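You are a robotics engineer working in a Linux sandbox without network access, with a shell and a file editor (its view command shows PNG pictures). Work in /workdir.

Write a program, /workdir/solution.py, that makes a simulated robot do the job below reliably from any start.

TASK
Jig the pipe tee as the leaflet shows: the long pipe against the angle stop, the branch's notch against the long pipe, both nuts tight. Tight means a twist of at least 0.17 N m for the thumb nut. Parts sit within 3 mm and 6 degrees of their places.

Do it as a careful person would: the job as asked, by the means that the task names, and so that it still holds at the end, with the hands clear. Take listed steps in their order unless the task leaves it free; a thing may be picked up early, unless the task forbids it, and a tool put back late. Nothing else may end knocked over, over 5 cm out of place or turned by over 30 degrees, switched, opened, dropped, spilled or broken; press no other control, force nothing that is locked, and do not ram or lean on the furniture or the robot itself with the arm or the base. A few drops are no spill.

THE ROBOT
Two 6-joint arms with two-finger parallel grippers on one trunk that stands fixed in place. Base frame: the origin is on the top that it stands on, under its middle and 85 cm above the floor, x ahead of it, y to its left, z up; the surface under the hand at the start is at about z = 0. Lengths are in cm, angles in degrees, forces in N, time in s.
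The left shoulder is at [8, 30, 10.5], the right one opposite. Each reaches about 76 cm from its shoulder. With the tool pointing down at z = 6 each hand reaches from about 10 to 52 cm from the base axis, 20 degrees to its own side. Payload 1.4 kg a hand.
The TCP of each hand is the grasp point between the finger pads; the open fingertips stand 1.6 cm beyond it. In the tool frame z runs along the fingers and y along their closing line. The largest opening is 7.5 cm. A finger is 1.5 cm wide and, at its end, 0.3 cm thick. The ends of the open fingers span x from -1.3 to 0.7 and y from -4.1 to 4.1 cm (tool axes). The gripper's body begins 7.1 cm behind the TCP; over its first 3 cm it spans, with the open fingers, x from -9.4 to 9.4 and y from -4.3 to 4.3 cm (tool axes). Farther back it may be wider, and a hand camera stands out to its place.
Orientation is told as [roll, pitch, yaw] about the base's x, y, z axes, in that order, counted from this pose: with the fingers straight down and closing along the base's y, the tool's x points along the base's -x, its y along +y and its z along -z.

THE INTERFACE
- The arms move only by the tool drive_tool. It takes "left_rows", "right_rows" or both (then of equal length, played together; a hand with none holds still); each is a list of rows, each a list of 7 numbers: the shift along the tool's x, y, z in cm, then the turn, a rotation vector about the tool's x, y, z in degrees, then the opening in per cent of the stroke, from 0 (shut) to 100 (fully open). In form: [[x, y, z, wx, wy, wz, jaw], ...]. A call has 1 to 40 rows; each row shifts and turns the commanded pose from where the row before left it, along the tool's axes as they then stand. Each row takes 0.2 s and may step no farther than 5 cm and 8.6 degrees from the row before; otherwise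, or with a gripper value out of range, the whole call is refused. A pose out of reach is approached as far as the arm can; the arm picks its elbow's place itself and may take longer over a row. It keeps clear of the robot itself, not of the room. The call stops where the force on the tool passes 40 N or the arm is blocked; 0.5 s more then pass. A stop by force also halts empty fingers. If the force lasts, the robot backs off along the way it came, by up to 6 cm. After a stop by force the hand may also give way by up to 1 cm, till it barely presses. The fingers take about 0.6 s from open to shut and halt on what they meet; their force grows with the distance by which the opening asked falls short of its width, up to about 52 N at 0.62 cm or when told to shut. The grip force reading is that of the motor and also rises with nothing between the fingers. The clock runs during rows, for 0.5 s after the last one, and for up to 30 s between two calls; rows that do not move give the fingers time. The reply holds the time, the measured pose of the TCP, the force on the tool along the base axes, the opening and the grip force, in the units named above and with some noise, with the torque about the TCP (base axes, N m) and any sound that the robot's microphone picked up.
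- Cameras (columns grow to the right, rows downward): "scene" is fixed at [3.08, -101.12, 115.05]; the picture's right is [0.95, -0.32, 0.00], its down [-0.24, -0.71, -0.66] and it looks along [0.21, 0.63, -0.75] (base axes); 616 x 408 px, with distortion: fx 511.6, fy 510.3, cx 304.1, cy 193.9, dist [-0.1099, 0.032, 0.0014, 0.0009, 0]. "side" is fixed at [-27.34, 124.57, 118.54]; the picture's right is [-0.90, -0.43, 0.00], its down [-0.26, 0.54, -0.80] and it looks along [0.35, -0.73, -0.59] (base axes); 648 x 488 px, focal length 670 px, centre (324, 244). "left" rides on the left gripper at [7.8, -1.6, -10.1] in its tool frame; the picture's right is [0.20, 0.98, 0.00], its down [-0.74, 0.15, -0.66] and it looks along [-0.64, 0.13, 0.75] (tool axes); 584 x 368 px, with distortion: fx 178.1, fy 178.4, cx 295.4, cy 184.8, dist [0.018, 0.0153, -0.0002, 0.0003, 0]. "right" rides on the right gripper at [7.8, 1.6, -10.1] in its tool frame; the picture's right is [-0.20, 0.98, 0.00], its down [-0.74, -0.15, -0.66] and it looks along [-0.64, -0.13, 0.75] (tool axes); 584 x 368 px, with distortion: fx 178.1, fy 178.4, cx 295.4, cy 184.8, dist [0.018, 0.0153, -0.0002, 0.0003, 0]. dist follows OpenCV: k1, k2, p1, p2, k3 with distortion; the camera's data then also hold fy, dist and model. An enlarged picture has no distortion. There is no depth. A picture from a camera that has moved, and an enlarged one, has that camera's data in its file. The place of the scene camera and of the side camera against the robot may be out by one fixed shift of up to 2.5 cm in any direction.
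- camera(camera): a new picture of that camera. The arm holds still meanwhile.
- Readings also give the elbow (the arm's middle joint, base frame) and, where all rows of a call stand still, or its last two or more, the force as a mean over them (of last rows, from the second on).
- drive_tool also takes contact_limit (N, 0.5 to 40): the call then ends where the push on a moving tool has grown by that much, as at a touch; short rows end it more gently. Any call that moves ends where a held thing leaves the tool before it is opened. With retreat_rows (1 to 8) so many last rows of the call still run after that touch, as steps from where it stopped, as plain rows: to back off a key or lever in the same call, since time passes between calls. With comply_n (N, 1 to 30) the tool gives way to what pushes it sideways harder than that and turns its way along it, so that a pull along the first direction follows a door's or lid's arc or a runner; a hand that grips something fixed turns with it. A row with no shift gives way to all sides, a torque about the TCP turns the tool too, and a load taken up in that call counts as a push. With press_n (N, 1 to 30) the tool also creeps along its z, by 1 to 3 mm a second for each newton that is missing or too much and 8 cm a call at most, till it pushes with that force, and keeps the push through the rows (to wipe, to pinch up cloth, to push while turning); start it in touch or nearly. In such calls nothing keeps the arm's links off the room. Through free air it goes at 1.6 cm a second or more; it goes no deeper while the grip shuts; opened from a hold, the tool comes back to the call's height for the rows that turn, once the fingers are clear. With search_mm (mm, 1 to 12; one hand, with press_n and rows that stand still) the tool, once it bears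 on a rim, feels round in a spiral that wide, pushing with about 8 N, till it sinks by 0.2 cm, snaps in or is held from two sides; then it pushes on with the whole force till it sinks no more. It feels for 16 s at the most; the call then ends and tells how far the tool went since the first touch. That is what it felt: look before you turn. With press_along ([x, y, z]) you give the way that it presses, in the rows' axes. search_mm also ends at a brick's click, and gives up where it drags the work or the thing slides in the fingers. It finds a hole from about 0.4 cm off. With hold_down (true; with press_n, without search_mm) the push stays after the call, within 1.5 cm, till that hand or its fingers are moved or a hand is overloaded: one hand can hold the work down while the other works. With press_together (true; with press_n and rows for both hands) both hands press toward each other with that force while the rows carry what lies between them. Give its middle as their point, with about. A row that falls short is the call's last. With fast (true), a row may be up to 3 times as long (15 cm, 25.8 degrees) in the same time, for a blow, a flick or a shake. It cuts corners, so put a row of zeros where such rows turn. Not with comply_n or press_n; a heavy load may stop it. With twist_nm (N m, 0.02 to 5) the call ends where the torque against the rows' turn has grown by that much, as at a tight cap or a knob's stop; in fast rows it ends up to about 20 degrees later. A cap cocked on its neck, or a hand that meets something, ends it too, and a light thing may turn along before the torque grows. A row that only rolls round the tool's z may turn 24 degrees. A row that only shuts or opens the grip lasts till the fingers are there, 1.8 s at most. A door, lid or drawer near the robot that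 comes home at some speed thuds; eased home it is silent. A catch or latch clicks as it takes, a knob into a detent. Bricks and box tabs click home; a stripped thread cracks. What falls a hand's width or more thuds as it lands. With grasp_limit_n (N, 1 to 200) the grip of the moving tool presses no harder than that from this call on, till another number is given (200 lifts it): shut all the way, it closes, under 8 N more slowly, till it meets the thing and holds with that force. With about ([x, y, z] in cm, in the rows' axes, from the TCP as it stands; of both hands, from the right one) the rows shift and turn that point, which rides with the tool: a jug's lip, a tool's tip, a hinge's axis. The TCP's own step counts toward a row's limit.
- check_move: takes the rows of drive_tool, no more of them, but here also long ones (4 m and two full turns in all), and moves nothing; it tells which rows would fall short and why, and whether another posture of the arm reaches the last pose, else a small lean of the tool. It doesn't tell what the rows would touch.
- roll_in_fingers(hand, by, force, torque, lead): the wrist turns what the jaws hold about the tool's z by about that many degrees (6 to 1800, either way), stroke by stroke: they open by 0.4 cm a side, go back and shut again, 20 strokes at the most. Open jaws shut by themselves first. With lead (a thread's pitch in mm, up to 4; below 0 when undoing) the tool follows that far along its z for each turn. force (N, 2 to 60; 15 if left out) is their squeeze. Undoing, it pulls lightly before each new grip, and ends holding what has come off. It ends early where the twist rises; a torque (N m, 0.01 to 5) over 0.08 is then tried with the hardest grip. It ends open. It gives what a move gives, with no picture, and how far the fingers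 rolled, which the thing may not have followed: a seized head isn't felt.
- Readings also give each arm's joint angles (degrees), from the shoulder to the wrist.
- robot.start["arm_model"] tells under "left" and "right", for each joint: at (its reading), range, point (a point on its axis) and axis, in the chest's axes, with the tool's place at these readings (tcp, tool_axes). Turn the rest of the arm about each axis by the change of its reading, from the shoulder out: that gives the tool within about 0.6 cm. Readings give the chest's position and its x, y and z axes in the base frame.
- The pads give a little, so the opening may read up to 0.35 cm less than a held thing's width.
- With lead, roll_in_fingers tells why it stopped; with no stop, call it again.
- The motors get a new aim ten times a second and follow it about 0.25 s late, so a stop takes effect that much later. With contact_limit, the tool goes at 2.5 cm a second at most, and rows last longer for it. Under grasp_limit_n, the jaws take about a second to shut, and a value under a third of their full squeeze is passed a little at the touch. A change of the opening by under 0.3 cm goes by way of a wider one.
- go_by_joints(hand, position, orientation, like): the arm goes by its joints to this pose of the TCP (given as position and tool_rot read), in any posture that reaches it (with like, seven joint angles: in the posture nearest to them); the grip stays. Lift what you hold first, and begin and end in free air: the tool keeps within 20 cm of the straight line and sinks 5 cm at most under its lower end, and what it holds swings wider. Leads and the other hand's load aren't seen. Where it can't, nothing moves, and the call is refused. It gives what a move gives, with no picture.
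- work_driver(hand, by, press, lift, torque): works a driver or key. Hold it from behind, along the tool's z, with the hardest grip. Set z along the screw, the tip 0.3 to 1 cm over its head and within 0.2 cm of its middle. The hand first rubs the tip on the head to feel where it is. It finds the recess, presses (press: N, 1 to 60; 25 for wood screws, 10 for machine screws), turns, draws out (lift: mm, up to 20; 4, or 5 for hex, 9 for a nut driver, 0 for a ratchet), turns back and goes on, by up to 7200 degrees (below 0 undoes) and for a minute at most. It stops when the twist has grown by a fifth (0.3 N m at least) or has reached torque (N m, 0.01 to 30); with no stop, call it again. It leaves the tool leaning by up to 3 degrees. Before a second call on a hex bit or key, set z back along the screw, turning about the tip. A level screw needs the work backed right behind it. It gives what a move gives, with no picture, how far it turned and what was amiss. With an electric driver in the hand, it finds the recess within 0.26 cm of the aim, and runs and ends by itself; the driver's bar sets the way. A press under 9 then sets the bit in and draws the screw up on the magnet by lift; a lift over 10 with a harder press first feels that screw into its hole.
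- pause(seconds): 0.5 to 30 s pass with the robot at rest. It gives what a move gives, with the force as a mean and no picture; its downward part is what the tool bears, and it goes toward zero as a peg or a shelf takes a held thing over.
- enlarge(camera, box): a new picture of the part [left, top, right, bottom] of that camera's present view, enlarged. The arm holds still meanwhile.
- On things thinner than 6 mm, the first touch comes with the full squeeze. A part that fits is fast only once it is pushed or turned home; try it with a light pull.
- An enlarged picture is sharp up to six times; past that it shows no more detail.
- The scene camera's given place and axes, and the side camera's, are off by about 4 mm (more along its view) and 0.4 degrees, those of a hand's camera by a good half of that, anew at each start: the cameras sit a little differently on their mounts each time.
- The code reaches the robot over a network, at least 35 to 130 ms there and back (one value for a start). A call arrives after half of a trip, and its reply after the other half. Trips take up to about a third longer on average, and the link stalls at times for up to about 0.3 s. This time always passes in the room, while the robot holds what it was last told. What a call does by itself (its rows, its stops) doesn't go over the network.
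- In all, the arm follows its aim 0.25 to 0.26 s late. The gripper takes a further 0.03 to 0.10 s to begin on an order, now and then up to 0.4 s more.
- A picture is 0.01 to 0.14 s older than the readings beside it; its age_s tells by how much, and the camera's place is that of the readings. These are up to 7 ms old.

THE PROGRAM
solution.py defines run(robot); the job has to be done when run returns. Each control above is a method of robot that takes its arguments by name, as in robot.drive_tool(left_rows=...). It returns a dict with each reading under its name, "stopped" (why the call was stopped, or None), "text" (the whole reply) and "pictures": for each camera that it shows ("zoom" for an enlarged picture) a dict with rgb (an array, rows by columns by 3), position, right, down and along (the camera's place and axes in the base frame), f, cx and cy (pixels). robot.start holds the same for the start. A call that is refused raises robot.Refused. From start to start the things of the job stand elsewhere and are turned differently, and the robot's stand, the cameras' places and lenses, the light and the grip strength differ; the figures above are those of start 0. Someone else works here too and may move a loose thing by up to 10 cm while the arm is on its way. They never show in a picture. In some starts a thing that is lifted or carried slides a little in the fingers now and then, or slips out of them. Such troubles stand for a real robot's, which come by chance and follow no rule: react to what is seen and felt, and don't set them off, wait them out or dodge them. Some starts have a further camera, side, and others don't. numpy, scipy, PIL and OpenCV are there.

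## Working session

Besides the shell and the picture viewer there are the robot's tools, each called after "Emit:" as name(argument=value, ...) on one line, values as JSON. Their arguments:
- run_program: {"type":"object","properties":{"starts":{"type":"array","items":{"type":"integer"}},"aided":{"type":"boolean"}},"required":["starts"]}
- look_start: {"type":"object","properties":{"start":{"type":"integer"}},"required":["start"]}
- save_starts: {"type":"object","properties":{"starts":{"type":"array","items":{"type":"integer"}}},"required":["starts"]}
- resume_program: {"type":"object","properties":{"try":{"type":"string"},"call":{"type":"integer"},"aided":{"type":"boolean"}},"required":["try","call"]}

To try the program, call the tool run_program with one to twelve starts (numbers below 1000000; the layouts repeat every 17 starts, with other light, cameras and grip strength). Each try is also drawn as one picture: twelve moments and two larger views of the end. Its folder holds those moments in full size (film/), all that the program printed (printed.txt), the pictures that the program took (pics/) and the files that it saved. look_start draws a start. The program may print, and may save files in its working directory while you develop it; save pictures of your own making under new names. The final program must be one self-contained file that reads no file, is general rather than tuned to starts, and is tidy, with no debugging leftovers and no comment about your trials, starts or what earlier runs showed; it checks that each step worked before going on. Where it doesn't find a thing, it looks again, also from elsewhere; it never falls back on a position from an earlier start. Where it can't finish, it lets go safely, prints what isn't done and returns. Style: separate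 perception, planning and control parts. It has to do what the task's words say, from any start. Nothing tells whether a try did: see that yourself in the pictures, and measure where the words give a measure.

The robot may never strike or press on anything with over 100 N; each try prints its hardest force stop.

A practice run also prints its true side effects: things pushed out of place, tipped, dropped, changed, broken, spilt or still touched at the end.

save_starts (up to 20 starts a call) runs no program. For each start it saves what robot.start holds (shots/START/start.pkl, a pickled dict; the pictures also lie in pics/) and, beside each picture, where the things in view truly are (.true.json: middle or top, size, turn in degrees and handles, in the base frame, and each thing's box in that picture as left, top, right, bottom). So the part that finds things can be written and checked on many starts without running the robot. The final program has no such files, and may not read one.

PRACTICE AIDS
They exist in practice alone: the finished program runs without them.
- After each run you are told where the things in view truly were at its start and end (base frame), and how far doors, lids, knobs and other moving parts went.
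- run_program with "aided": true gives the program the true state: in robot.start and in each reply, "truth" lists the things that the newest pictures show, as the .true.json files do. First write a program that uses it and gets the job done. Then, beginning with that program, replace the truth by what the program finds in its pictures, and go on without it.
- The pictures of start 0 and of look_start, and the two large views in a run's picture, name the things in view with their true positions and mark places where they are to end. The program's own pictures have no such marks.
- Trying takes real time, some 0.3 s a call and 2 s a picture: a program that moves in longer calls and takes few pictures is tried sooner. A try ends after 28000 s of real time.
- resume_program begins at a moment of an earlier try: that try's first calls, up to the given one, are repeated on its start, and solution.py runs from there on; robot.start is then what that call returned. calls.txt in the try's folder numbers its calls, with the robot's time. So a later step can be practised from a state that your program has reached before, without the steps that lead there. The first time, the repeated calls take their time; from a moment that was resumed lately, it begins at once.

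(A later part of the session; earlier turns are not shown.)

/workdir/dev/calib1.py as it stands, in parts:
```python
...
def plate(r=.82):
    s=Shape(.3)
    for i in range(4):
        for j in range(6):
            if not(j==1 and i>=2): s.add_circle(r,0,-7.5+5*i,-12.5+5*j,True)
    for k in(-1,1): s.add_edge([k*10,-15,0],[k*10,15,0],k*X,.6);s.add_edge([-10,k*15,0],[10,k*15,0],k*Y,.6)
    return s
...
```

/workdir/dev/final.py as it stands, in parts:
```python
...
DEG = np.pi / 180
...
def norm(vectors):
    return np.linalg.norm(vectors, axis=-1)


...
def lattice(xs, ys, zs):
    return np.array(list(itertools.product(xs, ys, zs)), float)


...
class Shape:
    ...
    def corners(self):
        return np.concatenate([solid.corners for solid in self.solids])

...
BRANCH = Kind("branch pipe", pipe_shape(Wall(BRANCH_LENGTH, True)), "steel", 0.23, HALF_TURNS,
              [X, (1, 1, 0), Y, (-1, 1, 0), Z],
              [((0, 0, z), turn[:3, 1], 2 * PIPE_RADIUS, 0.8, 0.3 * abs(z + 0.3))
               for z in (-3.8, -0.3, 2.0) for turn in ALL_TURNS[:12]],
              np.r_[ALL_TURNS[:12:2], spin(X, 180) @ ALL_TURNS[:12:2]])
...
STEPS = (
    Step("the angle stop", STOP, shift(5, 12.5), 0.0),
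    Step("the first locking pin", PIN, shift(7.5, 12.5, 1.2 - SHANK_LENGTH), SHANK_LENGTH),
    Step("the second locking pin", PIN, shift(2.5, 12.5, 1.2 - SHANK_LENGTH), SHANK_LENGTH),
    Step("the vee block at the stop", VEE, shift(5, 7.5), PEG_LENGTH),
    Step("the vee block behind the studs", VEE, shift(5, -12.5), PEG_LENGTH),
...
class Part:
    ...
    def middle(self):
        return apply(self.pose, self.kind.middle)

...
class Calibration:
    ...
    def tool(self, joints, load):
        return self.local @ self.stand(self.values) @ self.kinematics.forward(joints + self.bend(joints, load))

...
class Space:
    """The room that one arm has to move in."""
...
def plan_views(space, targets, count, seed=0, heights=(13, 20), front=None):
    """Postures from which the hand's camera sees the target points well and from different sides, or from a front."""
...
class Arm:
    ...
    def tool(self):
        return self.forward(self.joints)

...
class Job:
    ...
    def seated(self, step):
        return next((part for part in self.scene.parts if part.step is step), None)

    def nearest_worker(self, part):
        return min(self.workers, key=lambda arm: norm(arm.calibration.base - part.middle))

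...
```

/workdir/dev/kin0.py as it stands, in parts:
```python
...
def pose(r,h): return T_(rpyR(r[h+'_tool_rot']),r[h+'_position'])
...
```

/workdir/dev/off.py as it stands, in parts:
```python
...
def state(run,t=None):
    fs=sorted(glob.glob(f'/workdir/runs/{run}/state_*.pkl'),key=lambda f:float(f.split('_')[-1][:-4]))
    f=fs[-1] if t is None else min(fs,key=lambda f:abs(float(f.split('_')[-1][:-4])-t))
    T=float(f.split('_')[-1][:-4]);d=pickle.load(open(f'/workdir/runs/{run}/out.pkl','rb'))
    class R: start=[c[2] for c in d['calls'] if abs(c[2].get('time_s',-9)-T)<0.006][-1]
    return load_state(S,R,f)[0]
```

```bash
cd /workdir; ls; ls versions dev; cat dev/x.py; cat dev/off.py | head -80; diff <(cat versions/v1.py) dev/final.py
```

```text
dev
pics
runs
shots
solution.py
src
src_old
start0
versions
dev:
__pycache__
_all.py
a.png
b.png
bench.py
build.py
cal1.pkl
cal2.pkl
calib0.py
calib1.py
calib2.py
calib3.py
cfg.json
cover.py
cover1.txt
det.py
dims.py
dims2.py
dims3.py
dims4.py
e1.py
e10.py
e11.py
e12.py
e2.py
e3.py
e4.py
e5.py
e6.py
e7.py
e8.py
e9.py
ed.py
ex1.py
fake.py
final.py
hooks.py
ins.py
kin0.py
last.py
lg
lib.py
lt
mont.py
moved.py
nutb.py
off.py
p1.txt
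p2.txt
pinb.py
pipes.py
plan.py
rect.py
roll.py
rolls.pkl
s_close.py
sc0.png
sc1.png
sc2.png
show.py
study.py
summ.py
summ.txt
summ2.py
t.py
t2.py
t3.py
t4.py
t5.py
t6.py
t7.py
t8.py
t9.py
t_ik.py
wrap.py
x.py
x_drops.py

versions:
v1.py
src=open('_src.py').read();a=src.index('def plan_views');b=src.index('\n\n\n',a)
ns=dict(S.__dict__);exec(src[a:b].replace('-0.3, 1) ** 4','-0.3, 1) ** 60'),ns)
job.done|={f"setting {s.name}" for s in STEPS[:3]+STEPS[8:]}|{"tightening the second nut","tightening the first nut","checking the branch","straightening the branch","checking the branch once more"}
slide0=Handling.slide
Handling.slide=lambda self,goal,way:self.arm.line(moved(self.arm.tool,1.3*way),0.3) if self.kind is LONG_PIPE else slide0(self,goal,way)
Step.fits0=Step.fits
Step.fits=lambda s,plate,pose:s.fits0(plate,pose) or s.kind.is_pipe and norm(s.miss(plate,pose)[0])<0.7
log('UNDONE',job.work())
branch=job.seated(STEPS[7]);scene=job.scene;plain=S.plan_views
def shoot(arm,end,front,tag):
    for view in arm.tour(scene,end+lattice(*[(-2.2,2.2)]*3),1,0,(10,19),front):
        arm.sight_plate(scene,arm.look(apply(scene.plate,PLATE.points)))
        L['notes'].append(('roll',L['meta'](view.placed(arm.camera)),tag,scene.plate))
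        e=arm.camera[:3,3]-end;log('VIEW',tag,np.arctan2(e[:2],e[2])/DEG,norm(e))
for state,roll in enumerate((0,7,-13)):
    branch.pose=scene.plate@STEPS[7].seat
    if roll:
        st=plan_carry(job.workers,scene,branch,STEPS[7],0)[1]
        Handling(st[0].arm,scene,branch).roll_back(st[0],roll,scene.plate[:3,0]);branch.step=STEPS[7]
        branch.pose=scene.plate@STEPS[7].seat
    arm=job.nearest_worker(branch);ax=scene.plate[:3,0]
    shoot(arm,branch.middle-4.9*ax,Z-ax,(state,'plain'))
    S.plan_views=ns['plan_views']
    for th,sd in ((-25,0),(-10,-25),(-8,0),(-10,25),(10,30),(6,0),(10,-30),(22,-22),(20,0),(22,22),(33,0)):
        try: shoot(arm,branch.middle+4.9*ax,scene.plate[:3,:3]@np.array([np.tan(th*DEG),np.tan(sd*DEG),1]),(state,(th,sd)))
        except Trouble as t: log('TR',t)
    S.plan_views=plain
    log('TRUTH',[t for t in L['truth'] if 'pipe' in t['name'] and 'board' not in t['name']])
"""load a saved state offline"""
import sys,glob,os,time
sys.path[:0]=['/workdir/dev']
os.makedirs('/tmp/off',exist_ok=True);os.chdir('/tmp/off')
from hooks import *
S=load();globals().update({k:v for k,v in S.__dict__.items() if not k.startswith('__')})
def state(run,t=None):
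    fs=sorted(glob.glob(f'/workdir/runs/{run}/state_*.pkl'),key=lambda f:float(f.split('_')[-1][:-4]))
    f=fs[-1] if t is None else min(fs,key=lambda f:abs(float(f.split('_')[-1][:-4])-t))
    T=float(f.split('_')[-1][:-4]);d=pickle.load(open(f'/workdir/runs/{run}/out.pkl','rb'))
    class R: start=[c[2] for c in d['calls'] if abs(c[2].get('time_s',-9)-T)<0.006][-1]
    return load_state(S,R,f)[0]
691a692,695
>     def shortfall(self, plate, pose):
>         """How far a pose has yet to be slid."""
>         return -self.miss(plate, pose)[0] @ plate[:3, :3] @ unit(self.slide)
> 
697,701c701,704
<         aside, above = (0.3, 0.4) if self.kind.is_pipe else (0.25, 0.3)
<         roll = np.inf if self.kind.is_round else 12 if self.kind is BRANCH else 5
<         short = -offset @ plate[:3, :3] @ unit(self.slide)
<         return (norm(offset[:2]) < aside and abs(offset[2]) < above and short < 0.2
<                 and norm(turn[:2]) < 5 and abs(turn[2]) < roll)
---
>         aside, above = (0.35, 0.4) if self.kind is BRANCH else (0.3, 0.4) if self.kind.is_pipe else (0.25, 0.3)
>         roll = np.inf if self.kind.is_round else 20 if self.kind is BRANCH else 5
>         return (norm(offset[:2]) < aside and abs(offset[2]) < above and norm(turn[:2]) < 5 and abs(turn[2]) < roll
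>                 and (self.kind is BRANCH or self.shortfall(plate, pose) < 0.2))
2159c2162,2163
<         """Look at the ends of a pipe, which the views from close by do not show."""
---
>         """Look at the ends of a pipe, which the views from close by do not show. Steel on steel shows badly, so on the
>         plate the branch's notch is looked at from several sides."""
2161c2165
<         views = []
---
>         on_plate, views = self.scene.over_plate(part.middle, 4), []
2165,2166c2169,2171
<             for view in arm.tour(self.scene, end + lattice(*[(-2.2, 2.2)] * 3), 1, 0, (10, 19), outward + Z):
<                 if self.scene.over_plate(part.middle, 4):
---
>             count, lean = (3, 0.25) if on_plate and self.kind is BRANCH and side > 0 else (1, 1.0)
>             for view in arm.tour(self.scene, end + lattice(*[(-2.2, 2.2)] * 3), count, 0, (10, 19), lean * outward + Z):
>                 if on_plate:
2239c2244,2245
<         arm.line(moved(arm.tool, 0.45 * way), 0.1, contact_limit=6)
---
>         for _ in range(3):  # the soft joints take up most of each push
>             arm.line(moved(arm.tool, 0.4 * way), 0.15, contact_limit=6)
2738,2739c2744,2745
<     def straighten(self, limit, setbacks):
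<         """Keep the branch's roll within a limit (degrees): it lies loose, and may turn while other work goes on."""
---
>     def straighten(self, setbacks):
>         """Keep the branch's notch squarely on the long pipe: it lies loose, and may turn while other work goes on."""
2744,2746c2750,2752
<             step = branch.step
<             roll = step.miss(self.scene.plate, branch.pose)[1][2]
<             if abs(roll) < min(limit + turn + setbacks, 6 + setbacks):
---
>             step, plate, slack = branch.step, self.scene.plate, min(1 + (turn + setbacks) / 4, 2)
>             roll, short = step.miss(plate, branch.pose)[1][2], step.shortfall(plate, branch.pose)
>             if abs(roll) < 2.8 * slack and short < 0.11 * slack:
2751c2757
<             Handling(stances[0].arm, self.scene, branch).roll_back(stances[0], roll, self.scene.plate[:3, 0])
---
>             Handling(stances[0].arm, self.scene, branch).roll_back(stances[0], roll, plate[:3, 0])
2798,2800c2804,2805
<             if step.kind is BRANCH:
<                 tasks["checking the branch"] = functools.partial(self.straighten, 4.5)
<         tasks["straightening the branch"] = functools.partial(self.straighten, 2.5)
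---
>             if step.kind in (BRANCH, NUT):
>                 tasks[f"checking the joint after setting {step.name}"] = self.straighten
2803c2808
<         tasks["checking the branch once more"] = functools.partial(self.straighten, 5.0)
---
>         tasks["checking the joint at the end"] = self.straighten
```

```bash
cd /workdir; sed -n 2150,2260p dev/final.py; sed -n 2700,2847p dev/final.py; grep -n "def plan_views" -A45 dev/final.py
```

```text
    def locate(self, on_plate=False, prior=LYING):
        """Look at the part where it lies; gives the view."""
        arm, part = self.arm, self.part
        view = arm.look(self.kind.region(part.pose, 5.0 if on_plate else 2.0))
        view = on_plate and arm.sight_plate(self.scene, view) or view
        merit, pose = follow_loose(view, self.scene, part, prior)
        if merit < self.kind.convincing:
            raise Lost(part)
        part.pose = pose
        return view

    def study(self):
        """Look at the ends of a pipe, which the views from close by do not show. Steel on steel shows badly, so on the
        plate the branch's notch is looked at from several sides."""
        arm, part = self.arm, self.part
        on_plate, views = self.scene.over_plate(part.middle, 4), []
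        for side in (-1, 1):
            outward = side * part.pose[:3, 2]
            end = part.middle + (self.kind.shape.corners[:, 2].max() - 1.0) * outward
            count, lean = (3, 0.25) if on_plate and self.kind is BRANCH and side > 0 else (1, 1.0)
            for view in arm.tour(self.scene, end + lattice(*[(-2.2, 2.2)] * 3), count, 0, (10, 19), lean * outward + Z):
                if on_plate:
                    arm.sight_plate(self.scene, arm.look(apply(self.scene.plate, PLATE.points)))
                views.append(view.placed(arm.camera))
        merit, pose = study_pipe(views, self.scene, part)
        if merit < self.kind.convincing:
            raise Lost(part)
        part.pose = pose

    def inspect(self):
        """Go and look whether a part that has been seated is still there."""
        if self.kind.is_pipe:
            return self.study()
        for _ in self.arm.tour(self.scene, self.kind.region(self.part.pose, 0.0), 1):
            self.locate(True)

    def regard(self, with_plate):
        """Look how the part sits in the fingers, and where the plate is from there; gives the view."""
        arm = self.arm
        region = self.kind.region(arm.tool @ arm.hold, 1.0)
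        if with_plate:
            region = np.r_[region, ring(7, PLATE_HEIGHT, *arm.tool[:2, 3], count=8)]
        view = arm.look(region)
        view = with_plate and arm.sight_plate(self.scene, view) or view
        merit, pose = follow_held(view, self.scene, self.part, arm.tool, arm.hold)
        if merit > self.kind.convincing:
            arm.hold = inverse(arm.tool) @ pose
        self.part.pose = arm.tool @ arm.hold
        return view

    def standoff(self, grasp):
        """The shift that takes the fingertips from a grasp to just clear of the part."""
        tool = self.part.pose @ grasp
        way = approach_line(tool)
        reach = (apply(self.part.pose, self.kind.shape.corners) - apply(tool, GRIPPER.END * Z)) @ way
        return min(reach.max() + 0.8, 4.5) * way

    def grip(self, stance, force):
        """Bring the fingers around the part and shut them."""
        arm, part = self.arm, self.part
        part.pose, part.step = self.kind.nearest(part.pose, stance.pose), None
        standoff = self.standoff(stance.grasp)
        arm.visit(self.scene, raised(arm, moved(part.pose @ stance.grasp, standoff), 2.5))
        arm.open(stance.opening)
        views = []
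        for _ in range(2):
            views.append(self.locate())
            if len(views) > 1 and not self.kind.is_pipe:
                part.pose = triangulate(views, self.scene, part)
            distance, angle = gap(part.pose @ stance.grasp, stance.pose @ stance.grasp)
            if distance > 1.5 or angle > 12:
                raise Trouble(f"the {self.kind.name} lies otherwise than planned")
            arm.alight(moved(part.pose @ stance.grasp, standoff), unit(standoff), 0.1)
        if arm.feel(part.pose @ stance.grasp, 7) > 0.3:
            raise Trouble(f"the fingers met something on their way around the {self.kind.name}")
        if not self.kind.is_pipe:
            part.pose = triangulate(views + [arm.look(self.kind.region(part.pose, 1.0))], self.scene, part)
        if not arm.shut(stance.width, force):
            raise Trouble(f"the fingers did not close on the {self.kind.name} as they should")
        slid = apply(inverse(arm.tool) @ part.pose, stance.grasp[:3, 3])
        arm.held, arm.hold = part, shift(slid[0], 0, slid[2]) @ stance.hold

    def take(self, stance):
        self.grip(stance, 50)
        self.arm.line(moved(self.arm.tool, stance.rise * Z), 0.5)
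        self.regard(False)

    def roll_back(self, stance, roll, way):
        """Roll the branch back by so many degrees where it lies in its vee block, and push it home along a way."""
        arm = self.arm
        self.grip(stance, 15)
        goal = swung(arm.tool, self.part.middle, rot(-roll * DEG * self.part.pose[:3, 2]))
        for _ in range(2):
            arm.drive(stepped(arm.tool, goal, 0.2, 1.5))
        for _ in range(3):  # the soft joints take up most of each push
            arm.line(moved(arm.tool, 0.4 * way), 0.15, contact_limit=6)
        self.release(stance.opening)

    def shove(self, tool, stroke):
        """Push the part along with the shut fingertips, from a pose behind it."""
        arm, back = self.arm, -tool[:3, 2]
        arm.visit(self.scene, raised(arm, moved(tool, 4 * back), 3))
        arm.open(0.05)
        arm.alight(moved(tool, 3.2 * back), back, 0.15)
        if arm.feel(tool, 7) < 0.5:
            arm.feel(moved(tool, stroke), 12)
            self.part.pose = moved(self.part.pose, (arm.tool - tool)[:3, 3] * [1, 1, 0])
        arm.line(moved(arm.tool, 4 * back - 0.5 * unit(stroke)), 0.6)

    def hover(self, goal, height):
        """Bring the held part exactly over a pose; gives the view from there."""
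                return True
        cost, stances, part = np.inf, [], None
        for candidate in parts:
            plan = (*plan_carry(self.workers, self.scene, candidate, step, setbacks), candidate)
            cost, stances, part = plan if plan[0] < cost else (cost, stances, part)
            if cost < 8.0 and not setbacks:
                break
        if not stances:
            if not holder:
                self.dislodge(parts, step, setbacks)
            self.let_go(holder)
            raise Trouble(f"the hands cannot get the {step.kind.name} to its place")
        handling = Handling(stances[0].arm, self.scene, part)
        if not holder:
            handling.take(stances[0])
        handling.put(stances[1], step)
        return part.step is step

    def fit_nut(self, step, setbacks):
        """Put a nut on its stud and run it down; tells whether that is done."""
        if not self.advance(step, setbacks):
            return False
        with Screwing(self.workers, self.scene, self.seated(step)) as screwing:
            screwing.run_down()
        return True

    def tighten(self, step, most):
        with Screwing(self.workers, self.scene, self.seated(step)) as screwing:
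            screwing.tighten(most)
        return True

    def recheck(self, kind):
        """See that a seated part which nothing holds has stayed in place; if not, its step is open again."""
        part = next((part for part in self.scene.parts if part.kind is kind and part.step), None)
        if not part:
            return None
        step, part.step = part.step, None
        self.done.discard(f"setting {step.name}")
        Handling(self.nearest_worker(part), self.scene, part).inspect()
        if not step.fits(self.scene.plate, part.pose):
            return None
        part.step = step
        return part

    def straighten(self, setbacks):
        """Keep the branch's notch squarely on the long pipe: it lies loose, and may turn while other work goes on."""
        for turn in range(4):
            branch = self.recheck(BRANCH)
            if not branch:
                return False
            step, plate, slack = branch.step, self.scene.plate, min(1 + (turn + setbacks) / 4, 2)
            roll, short = step.miss(plate, branch.pose)[1][2], step.shortfall(plate, branch.pose)
            if abs(roll) < 2.8 * slack and short < 0.11 * slack:
                return True
            stances = plan_carry(self.workers, self.scene, branch, step, setbacks)[1]
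            if not stances:
                break
            Handling(stances[0].arm, self.scene, branch).roll_back(stances[0], roll, plate[:3, 0])
            branch.step = step
        raise Trouble("the branch does not lie straight")

    def let_go(self, arm):
        """Lower what a hand holds until it bears on something, and open the fingers."""
        handling = Handling(arm, self.scene, arm.held)
        lowest = apply(arm.tool @ arm.hold, arm.held.kind.shape.corners)[:, 2].min()
        arm.feel(moved(arm.tool, -(lowest + 0.3) * Z), 7)
        handling.release(arm.reading("opening") + 1.5)

    def back_off(self):
        """Draw the working hand back from whatever it touches."""
        for arm in self.arms:
            if not arm.parked:
                if arm.held:
                    Handling(arm, self.scene, arm.held).pull_free()
                elif arm.jaw == 0:
                    arm.open(arm.reading("opening") + 1.2)
                arm.line(arm.forward(raised(arm, arm.tool, 3.5)), 0.6)

    def recover(self, trouble, setbacks):
        """Get clear, see that the plate is in place, find what has been lost, and look at what it may have struck."""
        if isinstance(trouble, Lost):
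            self.scene.parts = [part for part in self.scene.parts if part not in trouble.parts]
            self.done -= {f"setting {part.step.name}" for part in trouble.parts if part.step}
        if isinstance(trouble, Bumped) and Space(self.scene, self.arms[0]).excursion(trouble.point[None]) > 3:
            self.scene.furniture.append(drum(4, 0, max(trouble.point[2], 1), *trouble.point[:2]))
        self.back_off()
        for arm in self.workers:
            if arm.misses and not arm.parked:
                self.plate_views(arm, 2, setbacks)
        if isinstance(trouble, Lost):
            self.search([part.middle for part in trouble.parts], setbacks)
        struck = isinstance(trouble, Dropped) and self.scene.over_plate(trouble.parts[0].middle, 5)
        seated = [part.kind for part in self.scene.parts if part.step]
        if PIN not in seated and (struck or setbacks % 3 == 0):
            self.recheck(STOP)
        if CLAMP not in seated and struck:
            self.recheck(LONG_PIPE)

    def tasks(self):
        """The work in the leaflet's order: for each piece its name and an attempt, which is given the number of
        setbacks so far and tells whether the piece is done."""
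        tasks = {"finding the fixture": lambda _: self.find_fixture(), "finding the parts": lambda _: self.take_stock()}
        for step in STEPS:
            tasks[f"setting {step.name}"] = functools.partial(self.fit_nut if step.kind is NUT else self.advance, step)
            if step.kind in (BRANCH, NUT):
                tasks[f"checking the joint after setting {step.name}"] = self.straighten
        tasks["tightening the second nut"] = lambda _: self.tighten(STEPS[-1], 240)
        tasks["tightening the first nut"] = lambda _: self.tighten(STEPS[-2], 90)
        tasks["checking the joint at the end"] = self.straighten
        return tasks

    def work(self):
        """Make attempts at the first piece of work that is open until none is; gives the names of those left undone."""
        tasks, attempts, setbacks, trouble = self.tasks(), collections.Counter(), collections.Counter(), None
        while True:
            undone = [name for name in tasks if name not in self.done]
            name = undone[0] if undone else None
            if not undone or attempts[name] >= self.MOST_ATTEMPTS:
                return undone
            attempts[name] += 1
            try:
                if trouble:
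                    self.recover(trouble, setbacks[name])
                    trouble = None
                    continue
                if tasks[name](setbacks[name]):
                    self.done.add(name)
            except Trouble as new_trouble:
                trouble = new_trouble
                setbacks[name] += 1
                print(f"While {name}: {trouble}.")

    def withdraw(self):
        """Leave the hands empty and clear of the work."""
        for arm in self.arms * 2:
            try:
                if arm.held:
                    self.let_go(arm)
                arm.park(self.scene)
            except Trouble as trouble:
                print(f"While drawing back the {arm.hand} arm: {trouble}.")


def run(robot):
    job = Job(robot)
    undone = job.work()
    print(f"Giving up. Not done: {', '.join(undone)}." if undone else "The tee is jigged and both nuts are tight.")
    job.withdraw()
1629:def plan_views(space, targets, count, seed=0, heights=(13, 20), front=None):
1630-    """Postures from which the hand's camera sees the target points well and from different sides, or from a front."""
1631-    arm, random = space.arm, np.random.default_rng(seed)
1632-    size = 2500 if front is None else 12000
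1633-    positions = targets.mean(0) + random.uniform(-24, 24, (size, 3))
1634-    positions[:, 2] = random.uniform(*heights, size)
1635-    tools = aimed(arm.calibration.base, positions, *random.uniform((-10, -100, -22), (35, 100, 22), (size, 3)).T)
1636-    joints, margins = arm.solve(tools)
1637-    tools, joints = tools[margins > 5], joints[margins > 5]
1638-    if not len(tools):
1639-        return []
1640-    cameras = tools @ arm.mount
1641-    local = apply(inverse(cameras), targets)
1642-    pixels = local[..., :2] / np.maximum(local[..., 2:], 0.05) * arm.view.focal + arm.view.centre
1643-    height = cameras[:, None, 2, 3] - targets[:, 2]
1644-    quality = arm.view.read(cv2.erode(arm.view.free, np.ones((25, 25))), pixels) * (local[..., 2] > 2)
1645-    quality = quality * np.sqrt(np.maximum(height, 0)) / norm(local) ** 1.5
1646-    if front is not None:
1647-        quality *= ramp(unit(cameras[:, None, :3, 3] - targets) @ unit(front), -0.3, 1) ** 4
1648-    keep = np.argsort(-quality.sum(1))[:400]
1649-    room, _, excursion = space.room(tools[keep], joints[keep])
1650-    fits = (room > 1.5) & (excursion < space.BORDER - 2)
1651-    joints, cameras, quality = (array[keep[fits]] for array in (joints, cameras, quality))
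1652-    if not len(joints):
1653-        return []
1654-    quality *= [~arm.upper_arm.blocks(apply(link, camera[:3, 3]), apply(link, targets), 0.5)
1655-                for link, camera in zip(inverse(arm.shoulder(joints)), cameras)]
1656-    need, chosen = np.ones_like(quality), []
1657-    for _ in range(count):
1658-        best = np.argmax((quality * need).sum(1))
1659-        chosen.append(best)
1660-        apart = (norm(cameras[:, :3, 3] - cameras[best, :3, 3]) / 16) ** 2 + (norm(joints - joints[best]) / 2.0) ** 2
1661-        need *= 1 - ramp(quality[best], 0, 0.7 * quality.max()) * (0.35 + 0.65 * np.exp(-apart))[:, None]
1662-    order, at = [], arm.joints
1663-    while chosen:
1664-        order.append(min(chosen, key=lambda i: np.abs(joints[i] - at).max()))
1665-        chosen.remove(order[-1])
1666-        at = joints[order[-1]]
1667-    return list(joints[order])
1668-
1669-
1670-def approach_line(tools):
1671-    """The way along which open fingers leave a grasp: as nearly upward as their closing line allows."""
1672-    closing = tools[..., :3, 1]
1673-    return np.where(np.abs(closing[..., 2:]) < 0.7, unit(Z - closing * closing[..., 2:]), -tools[..., :3, 2])
1674-
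```

```bash
cd /workdir; cat dev/t6.py; cat dev/last.py; grep -n "def tour" -A32 dev/final.py; nproc; free -g
```

```text
from lib import *
Y0={0:-9,1:6,2:1,3:-9,4:-9,5:21,6:-4,7:11,8:-9,9:1,10:31,11:-9,12:-9,13:1,14:6,15:-9,16:41}
def pics(d): return sorted(glob.glob(d+'/pics/*.png'),key=lambda f:int(os.path.basename(f).split('_')[0]))
def measure(d,fs):
    y0=Y0[int(d.split('start')[-1])%17];plate=shift(32.5,y0,3);sc=Scene(plate)
    for st in STEPS:
        p=Part(st.kind,plate@st.seat);sc.parts.append(p)
        if st.kind is BRANCH: br,step=p,st
    hid=[s for p in sc.parts for s in p.solids()];views=[];sup=[]
    for a,b in fs:
        v=View(loadpic(b));tool=v.pose@shift(0,4,10)
        f=search_plate(v,plate,tool,hid);pose=plate@inverse(f.pose)@v.pose;sup.append(round(f.support,2))
        views.append(View(loadpic(a),pose))
    m,pose=study_pipe(views,sc,br);o,t=step.miss(plate,pose)
    return 'plate %s merit %.2f off %s turn %s'%(sup,m,o,t)
if __name__=='__main__':
    for d in sorted(glob.glob('/workdir/runs/'+sys.argv[1])):
        f=pics(d);print(d[-3:],measure(d,[f[-4:-2],f[-2:]]),flush=True)
from lib import *
ims=[]
for d in sorted(glob.glob('/workdir/runs/'+sys.argv[1])):
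    fs=sorted(glob.glob(d+'/pics/*.png'),key=lambda f:int(os.path.basename(f).split('_')[0]))
    im=cv2.imread(fs[-2]);im=cv2.resize(im,(500,315),interpolation=cv2.INTER_AREA)
    cv2.putText(im,d.split('start')[-1],(5,22),0,0.8,(0,255,0),2);ims.append(im)
mont(ims,3)
2105:    def tour(self, scene, targets, count, seed=0, heights=(13, 20), front=None):
2106-        """Take postures from which the hand's camera sees the targets, and give a view from each."""
2107-        for joints in plan_views(Space(scene, self), targets, count, seed, heights, front):
2108-            try:
2109-                self.visit(scene, joints)
2110-            except Dropped:
2111-                raise
2112-            except Trouble:
2113-                continue
2114-            yield self.look(targets)
2115-
2116-    def sight_plate(self, scene, view):
2117-        """Improve the calibration by a picture of the plate; gives the view with its camera's pose put right."""
2118-        tool = self.tool @ self.calibration.camera_seat
2119-        hiders = [solid for part in scene.parts if part is not self.held for solid in part.solids()]
2120-        if self.held:
2121-            hiders += [solid.at(self.tool @ self.hold) for solid in self.held.kind.shape.solids]
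2122-        fit = fit_plate(view, scene.plate, tool, hiders)
2123-        if fit.count > 150 and fit.support < (0.45 if self.calibrated else 0.85) or not self.calibration.sightings:
2124-            rival = search_plate(view, scene.plate, tool, hiders, *((0, 21) if self.calibrated else ()))
2125-            fit = rival if rival.support > max(fit.support, 0.55) else fit
2126-        seen = scene.plate @ inverse(fit.pose) @ tool
2127-        error = difference(tool, seen)
2128-        if not self.calibrated:
2129-            if fit.support < 0.55 or fit.count < 150 or self.calibration.sightings and norm(error[:2]) > 3.2:
2130-                return None
2131-        elif fit.support < (0.45 if norm(error[3:5]) < 1.5 * DEG else 0.62) or fit.count < 40:
2132-            self.misses += fit.support < 0.45 and fit.count > 25
2133-            return None
2134-        elif fit.count > 100 and (norm(error[:2]) > 0.9 or abs(error[5]) > 1.8 * DEG):
2135-            scene.move_plate(nudge(seen, error * [1, 1, 0, 0, 0, 1]) @ inverse(seen))
2136-            raise Trouble("the fixture plate has been pushed")
2137-        self.misses = 0
2
               total        used        free      shared  buff/cache   available
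Mem:               3           0           3           0           0           3
Swap:              0           0           0
```

```bash
cd /workdir; ls runs | tail -20; cat > dev/t10.py <<'E'
from off import *
for run in sorted(os.path.basename(d) for d in glob.glob('/workdir/runs/035*'))[:3]:
    job=state(run);scene=job.scene
    br=job.seated(STEPS[7]);br.pose=scene.plate@STEPS[7].seat
    arm=job.nearest_worker(br)
    out=br.pose[:3,2];end=br.middle+(BRANCH.shape.corners[:,2].max()-1)*out
    t=time.time()
    js=plan_views(Space(scene,arm),end+lattice(*[(-2.2,2.2)]*3),3,0,(10,19),0.25*out+Z)
    print(run,arm.hand,out.round(2),round(time.time()-t,1))
    for j in js:
        c=arm.forward_joints(j)@arm.mount if hasattr(arm,'forward_joints') else arm.kinematics(j)@arm.mount if hasattr(arm,'kinematics') else None
        if c is None: print([a for a in dir(arm) if not a.startswith('_')]);break
        e=c[:3,3]-end;print((np.arctan2(e[:2],e[2])/DEG).round(0),norm(e).round(1))
E
cd dev; timeout 200 python t10.py; grep -n "def forward" -A12 final.py
```

```text
033_start22
033_start37
033_start90
033_start93
034_start119
034_start120
034_start121
034_start122
034_start123
034_start124
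034_start125
034_start126
034_start127
034_start128
034_start129
035_start119
035_start120
035_start121
035_start124
035_start129
035_start119 right [1.   0.01 0.  ] 0.2
181:    def forward(self, joints):
182-        return self.links(joints)[-1] @ self.tool
183-
184-    def margin(self, joints):
185-        """Degrees left to the nearest joint limit."""
186-        return np.minimum(joints - self.limits[:, 0], self.limits[:, 1] - joints).min(-1) / DEG
187-
188-    def eased(self, joints, margin):
189-        """The joint angles, kept so many degrees from their limits."""
190-        return np.clip(joints, self.limits[:, 0] + margin * DEG, self.limits[:, 1] - margin * DEG)
191-
192-    def solve(self, poses):
193-        """Joint angles for poses, regardless of the joints' limits, and whether the arm is long enough."""
--
1966:    def forward(self, joints):
1967-        return self.calibration.tool(joints, self.load)
1968-
1969-    def shoulder(self, joints):
1970-        """The displacement of the upper arm from the model's reference posture."""
1971-        calibration = self.calibration
1972-        return calibration.stand(calibration.values) @ self.kinematics.links(joints + calibration.values[:6])[1]
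1973-
1974-    def solve(self, tools):
1975-        return self.calibration.joints(tools, self.load)
1976-
1977-    def outline(self):
1978-        """Points of the hand and of what it holds in the tool's frame, and the clearance that each needs."""Traceback (most recent call last):
  File "/workdir/dev/t10.py", line 11, in <module>
    c=arm.forward_joints(j)@arm.mount if hasattr(arm,'forward_joints') else arm.kinematics(j)@arm.mount if hasattr(arm,'kinematics') else None
                                                                            ~~~~~~~~~~~~~~^^^
TypeError: 'Kinematics' object is not callable
```

```bash
cd /workdir/dev; sed -i 's/c=arm.forward_joints.*/c=arm.forward(j)@arm.mount/; s/\[:3\]:$/:/' t10.py; timeout 200 python t10.py
```

```text
035_start119 right [1.   0.01 0.  ] 0.2
[14. -2.] 17.4
[  5. -10.] 20.2
[ 9. 17.] 19.7
035_start120 left [1.   0.02 0.  ] 0.2
035_start121 left [ 1.   -0.02  0.  ] 0.2
035_start124 left [ 1.   -0.02  0.  ] 0.2
[14. -9.] 17.0
[ 3. -1.] 17.4
[24. 29.] 16.9
035_start129 left [ 1.   -0.01  0.  ] 0.2
[14.  2.] 18.2
[-3. -1.] 17.4
[11. 38.] 13.0
```

```bash
cd /workdir/dev; cat > t11.py <<'E'
from off import *
for run in ('035_start120','035_start121','035_start119'):
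    job=state(run);scene=job.scene
    print([ (p.kind.name,p.step and p.step.name,p.middle.round(1)) for p in scene.parts]);print(scene.plate.round(2), job.done)
    br=job.seated(STEPS[7]);br.pose=scene.plate@STEPS[7].seat
    for arm in job.arms:
        print(arm.hand,arm.parked,arm.held,arm.tool[:3,3].round(1),arm.calibrated, arm in job.workers)
    arm=job.nearest_worker(br)
    out=br.pose[:3,2];end=br.middle+(BRANCH.shape.corners[:,2].max()-1)*out
    for lean in (0.25,1):
        print(lean,len(plan_views(Space(scene,arm),end+lattice(*[(-2.2,2.2)]*3),3,0,(10,19),lean*out+Z)))
E
timeout 200 python t11.py; ls ../runs/035_start120 | head -30; grep -n "def nearest_worker" -A8 final.py; grep -n "^class Space" -A90 final.py
```

```text
[('angle stop', None, array([22. , 44. ,  4.4])), ('vee block', "the branch's vee block", array([31.1,  4.9,  3.9])), ('vee block', 'the vee block at the stop', array([38.4, 12.6,  3.9])), ('vee block', 'the vee block behind the studs', array([38.8, -7.4,  3.9])), ('locking pin', None, array([20. , 23. ,  2.8])), ('locking pin', None, array([37.2, 23.2,  2.7])), ('bridge clamp', None, array([ 33.1, -37.4,   1.2])), ('thumb nut', None, array([32.1, 36. ,  3. ])), ('thumb nut', None, array([24.4, 32.3,  2.9])), ('long pipe', 'the long pipe', array([38.6,  2.8,  6.6])), ('branch pipe', 'the branch', array([31.7,  5. ,  6.6]))]
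[[ 1.   -0.02  0.   33.56]
 [ 0.02  1.    0.    4.99]
 [ 0.    0.    1.    3.  ]
 [ 0.    0.    0.    1.  ]] {'setting the first thumb nut', 'setting the vee block at the stop', 'setting the vee block behind the studs', 'setting the second thumb nut', 'setting the angle stop', "setting the branch's vee block", 'straightening the branch', 'checking the branch', 'setting the bridge clamp', 'setting the first locking pin', 'tightening the first nut', 'setting the branch', 'checking the branch once more', 'setting the long pipe', 'setting the second locking pin', 'finding the fixture', 'tightening the second nut', 'finding the parts'}
left True None [10.5 44.  20.4] True True
right False None [40.9  9.6 15.6] True True
0.25 0
1 0
[('vee block', "the branch's vee block", array([30.2, -1.1,  3.9])), ('vee block', 'the vee block at the stop', array([37.8,  6.3,  3.9])), ('vee block', 'the vee block behind the studs', array([ 37.5, -13.7,   3.9])), ('locking pin', None, array([24.7, 40.9,  2.9])), ('locking pin', None, array([36. , 38.7,  2.7])), ('bridge clamp', None, array([ 31.9, -43.8,   1.6])), ('thumb nut', None, array([37.4, 23.6,  2.7])), ('thumb nut', None, array([20.5, 19.2,  2.9])), ('branch pipe', 'the branch', array([30.9, -1.1,  6.6])), ('angle stop', None, array([21.7, 32.4,  4.5])), ('long pipe', 'the long pipe', array([37.7, -3.4,  6.6]))]
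[[ 1.    0.02  0.   32.7 ]
 [-0.02  1.    0.   -1.1 ]
 [ 0.    0.    1.    3.  ]
 [ 0.    0.    0.    1.  ]] {'setting the second thumb nut', 'setting the vee block at the stop', 'setting the vee block behind the studs', 'setting the first thumb nut', "setting the branch's vee block", 'straightening the branch', 'checking the branch', 'setting the bridge clamp', 'setting the first locking pin', 'setting the branch', 'tightening the first nut', 'checking the branch once more', 'setting the long pipe', 'setting the second locking pin', 'finding the fixture', 'tightening the second nut', 'setting the angle stop', 'finding the parts'}
left True None [10.8 43.4 20.9] True True
right False None [41.4  6.6 15.2] True True
0.25 0
1 3
[('angle stop', None, array([22.7, 25.4,  4.1])), ('vee block', "the branch's vee block", array([30.7, -9.3,  3.9])), ('vee block', 'the vee block at the stop', array([38.1, -1.8,  3.9])), ('locking pin', None, array([39.1,  8.9,  2.9])), ('locking pin', None, array([19.3,  7.7,  2.8])), ('bridge clamp', None, array([ 21. , -48. ,   2.5])), ('thumb nut', None, array([21.5, 18.4,  2.8])), ('thumb nut', None, array([26.4, 18.1,  2.7])), ('long pipe', 'the long pipe', array([ 38.2, -11.5,   6.6])), ('branch pipe', 'the branch', array([31.4, -9.3,  6.6])), ('vee block', 'the vee block behind the studs', array([ 38.3, -21.8,   3.9]))]
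[[ 1.   -0.01  0.   33.2 ]
 [ 0.01  1.    0.   -9.3 ]
 [ 0.    0.    1.    3.  ]
 [ 0.    0.    0.    1.  ]] {'setting the first thumb nut', 'setting the vee block at the stop', 'setting the second thumb nut', 'setting the vee block behind the studs', 'setting the angle stop', "setting the branch's vee block", 'straightening the branch', 'checking the branch', 'setting the first locking pin', 'setting the branch', 'tightening the first nut', 'checking the branch once more', 'setting the long pipe', 'setting the second locking pin', 'finding the fixture', 'tightening the second nut', 'setting the bridge clamp', 'finding the parts'}
left True None [ 9.  45.6 21.2] True True
right False None [43.9 -1.5 10.8] True True
0.25 3
1 3
_src.py
calls.txt
film
film.png
log.txt
out.pkl
pics
printed.txt
solution.py
state_133.60.pkl
state_18.40.pkl
state_193.10.pkl
state_231.40.pkl
state_269.60.pkl
state_636.20.pkl
state_699.50.pkl
2661:    def nearest_worker(self, part):
2662-        return min(self.workers, key=lambda arm: norm(arm.calibration.base - part.middle))
2663-
2664-    def candidates(self, kind):
2665-        """The loose parts of a kind, the nearest first. Those on the plate, where they are in the way, come alone."""
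2666-        parts = [part for part in self.scene.parts if part.kind is kind and not part.step]
2667-        parts = [part for part in parts if self.scene.over_plate(part.middle, 1.0)] or parts
2668-        return sorted(parts, key=lambda part: norm(part.middle - self.scene.plate[:3, 3]))
2669-
1512:class Space:
1513-    """The room that one arm has to move in."""
1514-
1515-    ROOMY = 2.0              # more clearance than this makes no difference
1516-    UNKNOWN_HEIGHT = 7.5     # loose things that have not been seen are taken to be lower than this
1517-    FURNITURE_HEIGHT = 22.0  # and so is whatever stands close around the work area
1518-    BORDER = 6.0             # how far the hand may stick out of the work area
1519-
1520-    def __init__(self, scene, arm, without=None):
1521-        self.arm = arm
1522-        self.solids = scene.slabs() + scene.uprights(without or arm.held) + scene.furniture + arm.obstacles(not without)
1523-        known = [slab.corners for slab in scene.slabs()]
1524-        known += [part.middle[None] for part in scene.parts if part is not without]
1525-        known += [ring(12, 0, *one.calibration.base[:2]) for one in (arm, arm.partner)]
1526-        self.bounds = ConvexHull(np.concatenate(known)[:, :2]).equations
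1527-
1528-    def clearance(self, points, allowance):
1529-        """For each row of points, the least room that any has beyond its allowance."""
1530-        flat, reach = points.reshape(-1, 3), self.ROOMY + 1
1531-        room = np.minimum(flat[:, 2], reach)
1532-        low, high = flat.min(0) - reach, flat.max(0) + reach
1533-        for solid in self.solids:
1534-            if np.all(solid.low < high) and np.all(solid.high > low):
1535-                near = np.nonzero(flat[:, 2] < solid.high[2] + reach)[0]
1536-                for axis in (1, 0):
1537-                    along = flat[near, axis]
1538-                    near = near[(along > solid.low[axis] - reach) & (along < solid.high[axis] + reach)]
1539-                room[near] = np.minimum(room[near], solid.distance(flat[near]))
1540-        return np.minimum((room.reshape(points.shape[:-1]) - allowance).min(-1), self.ROOMY)
1541-
1542-    def excursion(self, points):
1543-        """For each row of points, how far the low ones stick out of the area in which the job's things stand."""
1544-        beyond = (points[..., ::3, :2] @ self.bounds[:, :2].T + self.bounds[:, 2]).max(-1)
1545-        return (beyond - 2 * np.maximum(points[..., ::3, 2] - self.FURNITURE_HEIGHT, 0)).max(-1)
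1546-
1547-    def arm_clearance(self, points, joints):
1548-        """For each row of points, the room to the arm's own upper arm."""
1549-        link = inverse(self.arm.shoulder(joints))
1550-        local = points[..., ::3, :] @ np.swapaxes(link[..., :3, :3], -1, -2) + link[..., None, :3, 3]
1551-        return self.arm.upper_arm.distance(local).min(-1) - 1.0
1552-
1553-    def room(self, tools, joints):
1554-        """For the hand as it is, with what it holds, at each pose: its clearance, lowest height and excursion."""
1555-        points, allowance = self.arm.outline()
1556-        points = apply(tools, points)
1557-        clearance = np.minimum(self.clearance(points, allowance), self.arm_clearance(points, joints))
1558-        return clearance, points[..., 2].min(-1), self.excursion(points)
1559-
1560-
1561-def tucked(arm, heading):
1562-    """Joint angles for the arm drawn in and facing a heading, with a wide view of the table before it."""
1563-    base = arm.kinematics.base
1564-    return arm.kinematics.solve(aimed(base, base + rot(heading * Z) @ [17, 0, 21.5], 20))[0]
1565-
1566-
1567-def outward_tilt(arm, pose, degrees):
1568-    """The rotation that tilts a tool at a pose away from its arm's base."""
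1569-    outward = unit((pose[:3, 3] - arm.calibration.base) * [1, 1, 0])
1570-    return rotations(np.cross(outward, Z), np.multiply(degrees, DEG))
1571-
1572-
1573-def raised(arm, tool, height):
1574-    """Joint angles for the tool raised by a height, tilted outward as little as the wrist needs for that."""
1575-    top = moved(tool, height * Z)
1576-    joints, margins = arm.solve(swung(top, top[:3, 3], outward_tilt(arm, top, np.arange(0, 60, 2.5))))
1577-    return joints[np.argmax(np.minimum(margins, 3))]
1578-
1579-
1580-def detours(arm, goal):
1581-    """Lists of postures to go by on the way to a goal, the shortest ways first."""
1582-    heights = (0, 3, 6, 10, 15)
1583-    ups = [{height: [raised(arm, tool, height)] if height else [] for height in heights} for tool in (arm.tool, goal)]
1584-    for first, last in sorted(itertools.product(heights, repeat=2), key=sum):
1585-        yield ups[0][first] + ups[1][last]
1586-    random = np.random.default_rng(0)
1587-    for first, last in random.choice(heights[1:], (80, 2)):
1588-        middle = (ups[0][first][0] + ups[1][last][0]) / 2 + random.normal(0, (15, 12, 12, 12, 8, 50)) * DEG
1589-        if arm.kinematics.margin(middle) > 3:
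1590-            yield ups[0][first] + [middle] + ups[1][last]
1591-
1592-
1593-def plan_path(space, end):
1594-    """A row of tool poses from where the arm is to a posture that keeps clear of things, or the best that there is."""
1595-    arm = space.arm
1596-    goal = arm.forward(end)
1597-    best = (-np.inf, None)
1598-    for detour in detours(arm, goal):
1599-        corners = [arm.joints, *(arm.kinematics.eased(joints, 4) for joints in detour), end]
1600-        legs = [np.linspace(a, b, 40, endpoint=False) for a, b in zip(corners, corners[1:])]
1601-        joints = paced(arm, np.r_[np.concatenate(legs), [end]])
1602-        tools = arm.forward(np.r_[joints[:1], arm.kinematics.eased(joints[1:], 2)])
```

```bash
cd /workdir/dev; grep -n "def obstacles" -A14 final.py; grep -n "    def visit" -A32 final.py; grep -n "    def park" -A22 final.py; grep -n "\.tour(\|plan_views(" final.py
```

```text
1984:    def obstacles(self, with_hand):
1985-        """The robot's own solids that this hand has to keep clear of."""
1986-        other = self.partner
1987-        pillars = [drum(4.5, 0, 13, *self.calibration.base[:2]), drum(13, 0, 45, *other.calibration.base[:2])]
1988-        trunk = apply(self.calibration.stand(self.calibration.values), np.zeros(3))[:2]
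1989-        pillars += [drum(5.5, 0, 10, *trunk), drum(2.5, 10, 45, *trunk)]
1990-        return pillars + with_hand * [Solid(apply(other.tool, GRIPPER.points(GRIPPER.STROKE)[::7]))]
1991-
1992-    def play(self, rows, **options):
1993-        """Play rows of shifts and turns, with the opening that is asked for; tells why that was stopped, if it was."""
1994-        rows = np.c_[rows, np.full(len(rows), 100 * self.jaw / GRIPPER.STROKE)].tolist()
1995-        return self.link.call("drive_tool", **{self.hand + "_rows": rows}, **options)["stopped"]
1996-
1997-    def drive(self, tools, **options):
1998-        """Move through the poses, one row each; tells why the move was stopped, if it was."""
2041:    def visit(self, scene, joints):
2042-        """Take a posture in the work area, with the other arm out of the way."""
2043-        self.partner.park(scene)
2044-        if self.parked:
2045-            self.parked = False
2046-            self.travel(scene, tucked(self, self.heading(self.forward(joints))))
2047-        self.travel(scene, joints)
2048-
2049-    def travel(self, scene, joints):
2050-        """Go to a posture through free air."""
2051-        for _ in range(2):
2052-            stopped = self.drive(plan_path(Space(scene, self), joints)[1:])
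2053-            distance, angle = gap(self.tool, self.forward(joints))
2054-            if distance < 2 and angle < 5:
2055-                return
2056-        raise Trouble(f"the {self.hand} hand did not get to its goal ({stopped})")
2057-
2058-    def still(self, count=1, **options):
2059-        """Play rows that leave the tool where it is."""
2060-        self.play(np.zeros((count, 6)), **options)
2061-
2062-    def open(self, opening):
2063-        self.jaw = float(np.clip(opening, 0, GRIPPER.STROKE))
2064-        self.still()
2065-
2066-    def shut(self, width, force):
2067-        """Shut the fingers on something of a width; tells whether they stop at about that."""
2068-        self.jaw = 0.0
2069-        self.still(grasp_limit_n=force)
2070-        for _ in range(3):
2071-            before = self.reading("opening")
2072-            if before < width - 0.02:
2073-                break
2034:    def park(self, scene):
2035-        """Draw the arm in and turn it aside, out of the way of the other arm."""
2036-        if not self.parked:
2037-            self.travel(scene, tucked(self, self.heading(self.tool)))
2038-            self.travel(scene, tucked(self, np.sign(self.kinematics.base[1]) * 80 * DEG))
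2039-            self.parked = True
2040-
2041-    def visit(self, scene, joints):
2042-        """Take a posture in the work area, with the other arm out of the way."""
2043-        self.partner.park(scene)
2044-        if self.parked:
2045-            self.parked = False
2046-            self.travel(scene, tucked(self, self.heading(self.forward(joints))))
2047-        self.travel(scene, joints)
2048-
2049-    def travel(self, scene, joints):
2050-        """Go to a posture through free air."""
2051-        for _ in range(2):
2052-            stopped = self.drive(plan_path(Space(scene, self), joints)[1:])
2053-            distance, angle = gap(self.tool, self.forward(joints))
2054-            if distance < 2 and angle < 5:
2055-                return
2056-        raise Trouble(f"the {self.hand} hand did not get to its goal ({stopped})")
1629:def plan_views(space, targets, count, seed=0, heights=(13, 20), front=None):
2107:        for joints in plan_views(Space(scene, self), targets, count, seed, heights, front):
2170:            for view in arm.tour(self.scene, end + lattice(*[(-2.2, 2.2)] * 3), count, 0, (10, 19), lean * outward + Z):
2183:        for _ in self.arm.tour(self.scene, self.kind.region(self.part.pose, 0.0), 1):
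2582:        views = [arm.sight_plate(self.scene, view) for view in arm.tour(self.scene, targets, count, seed, (15, 20))]
2600:        return list(arm.tour(self.scene, centre * [1, 1, 0] + lattice(steps, steps, [2.5]), count, seed))
```

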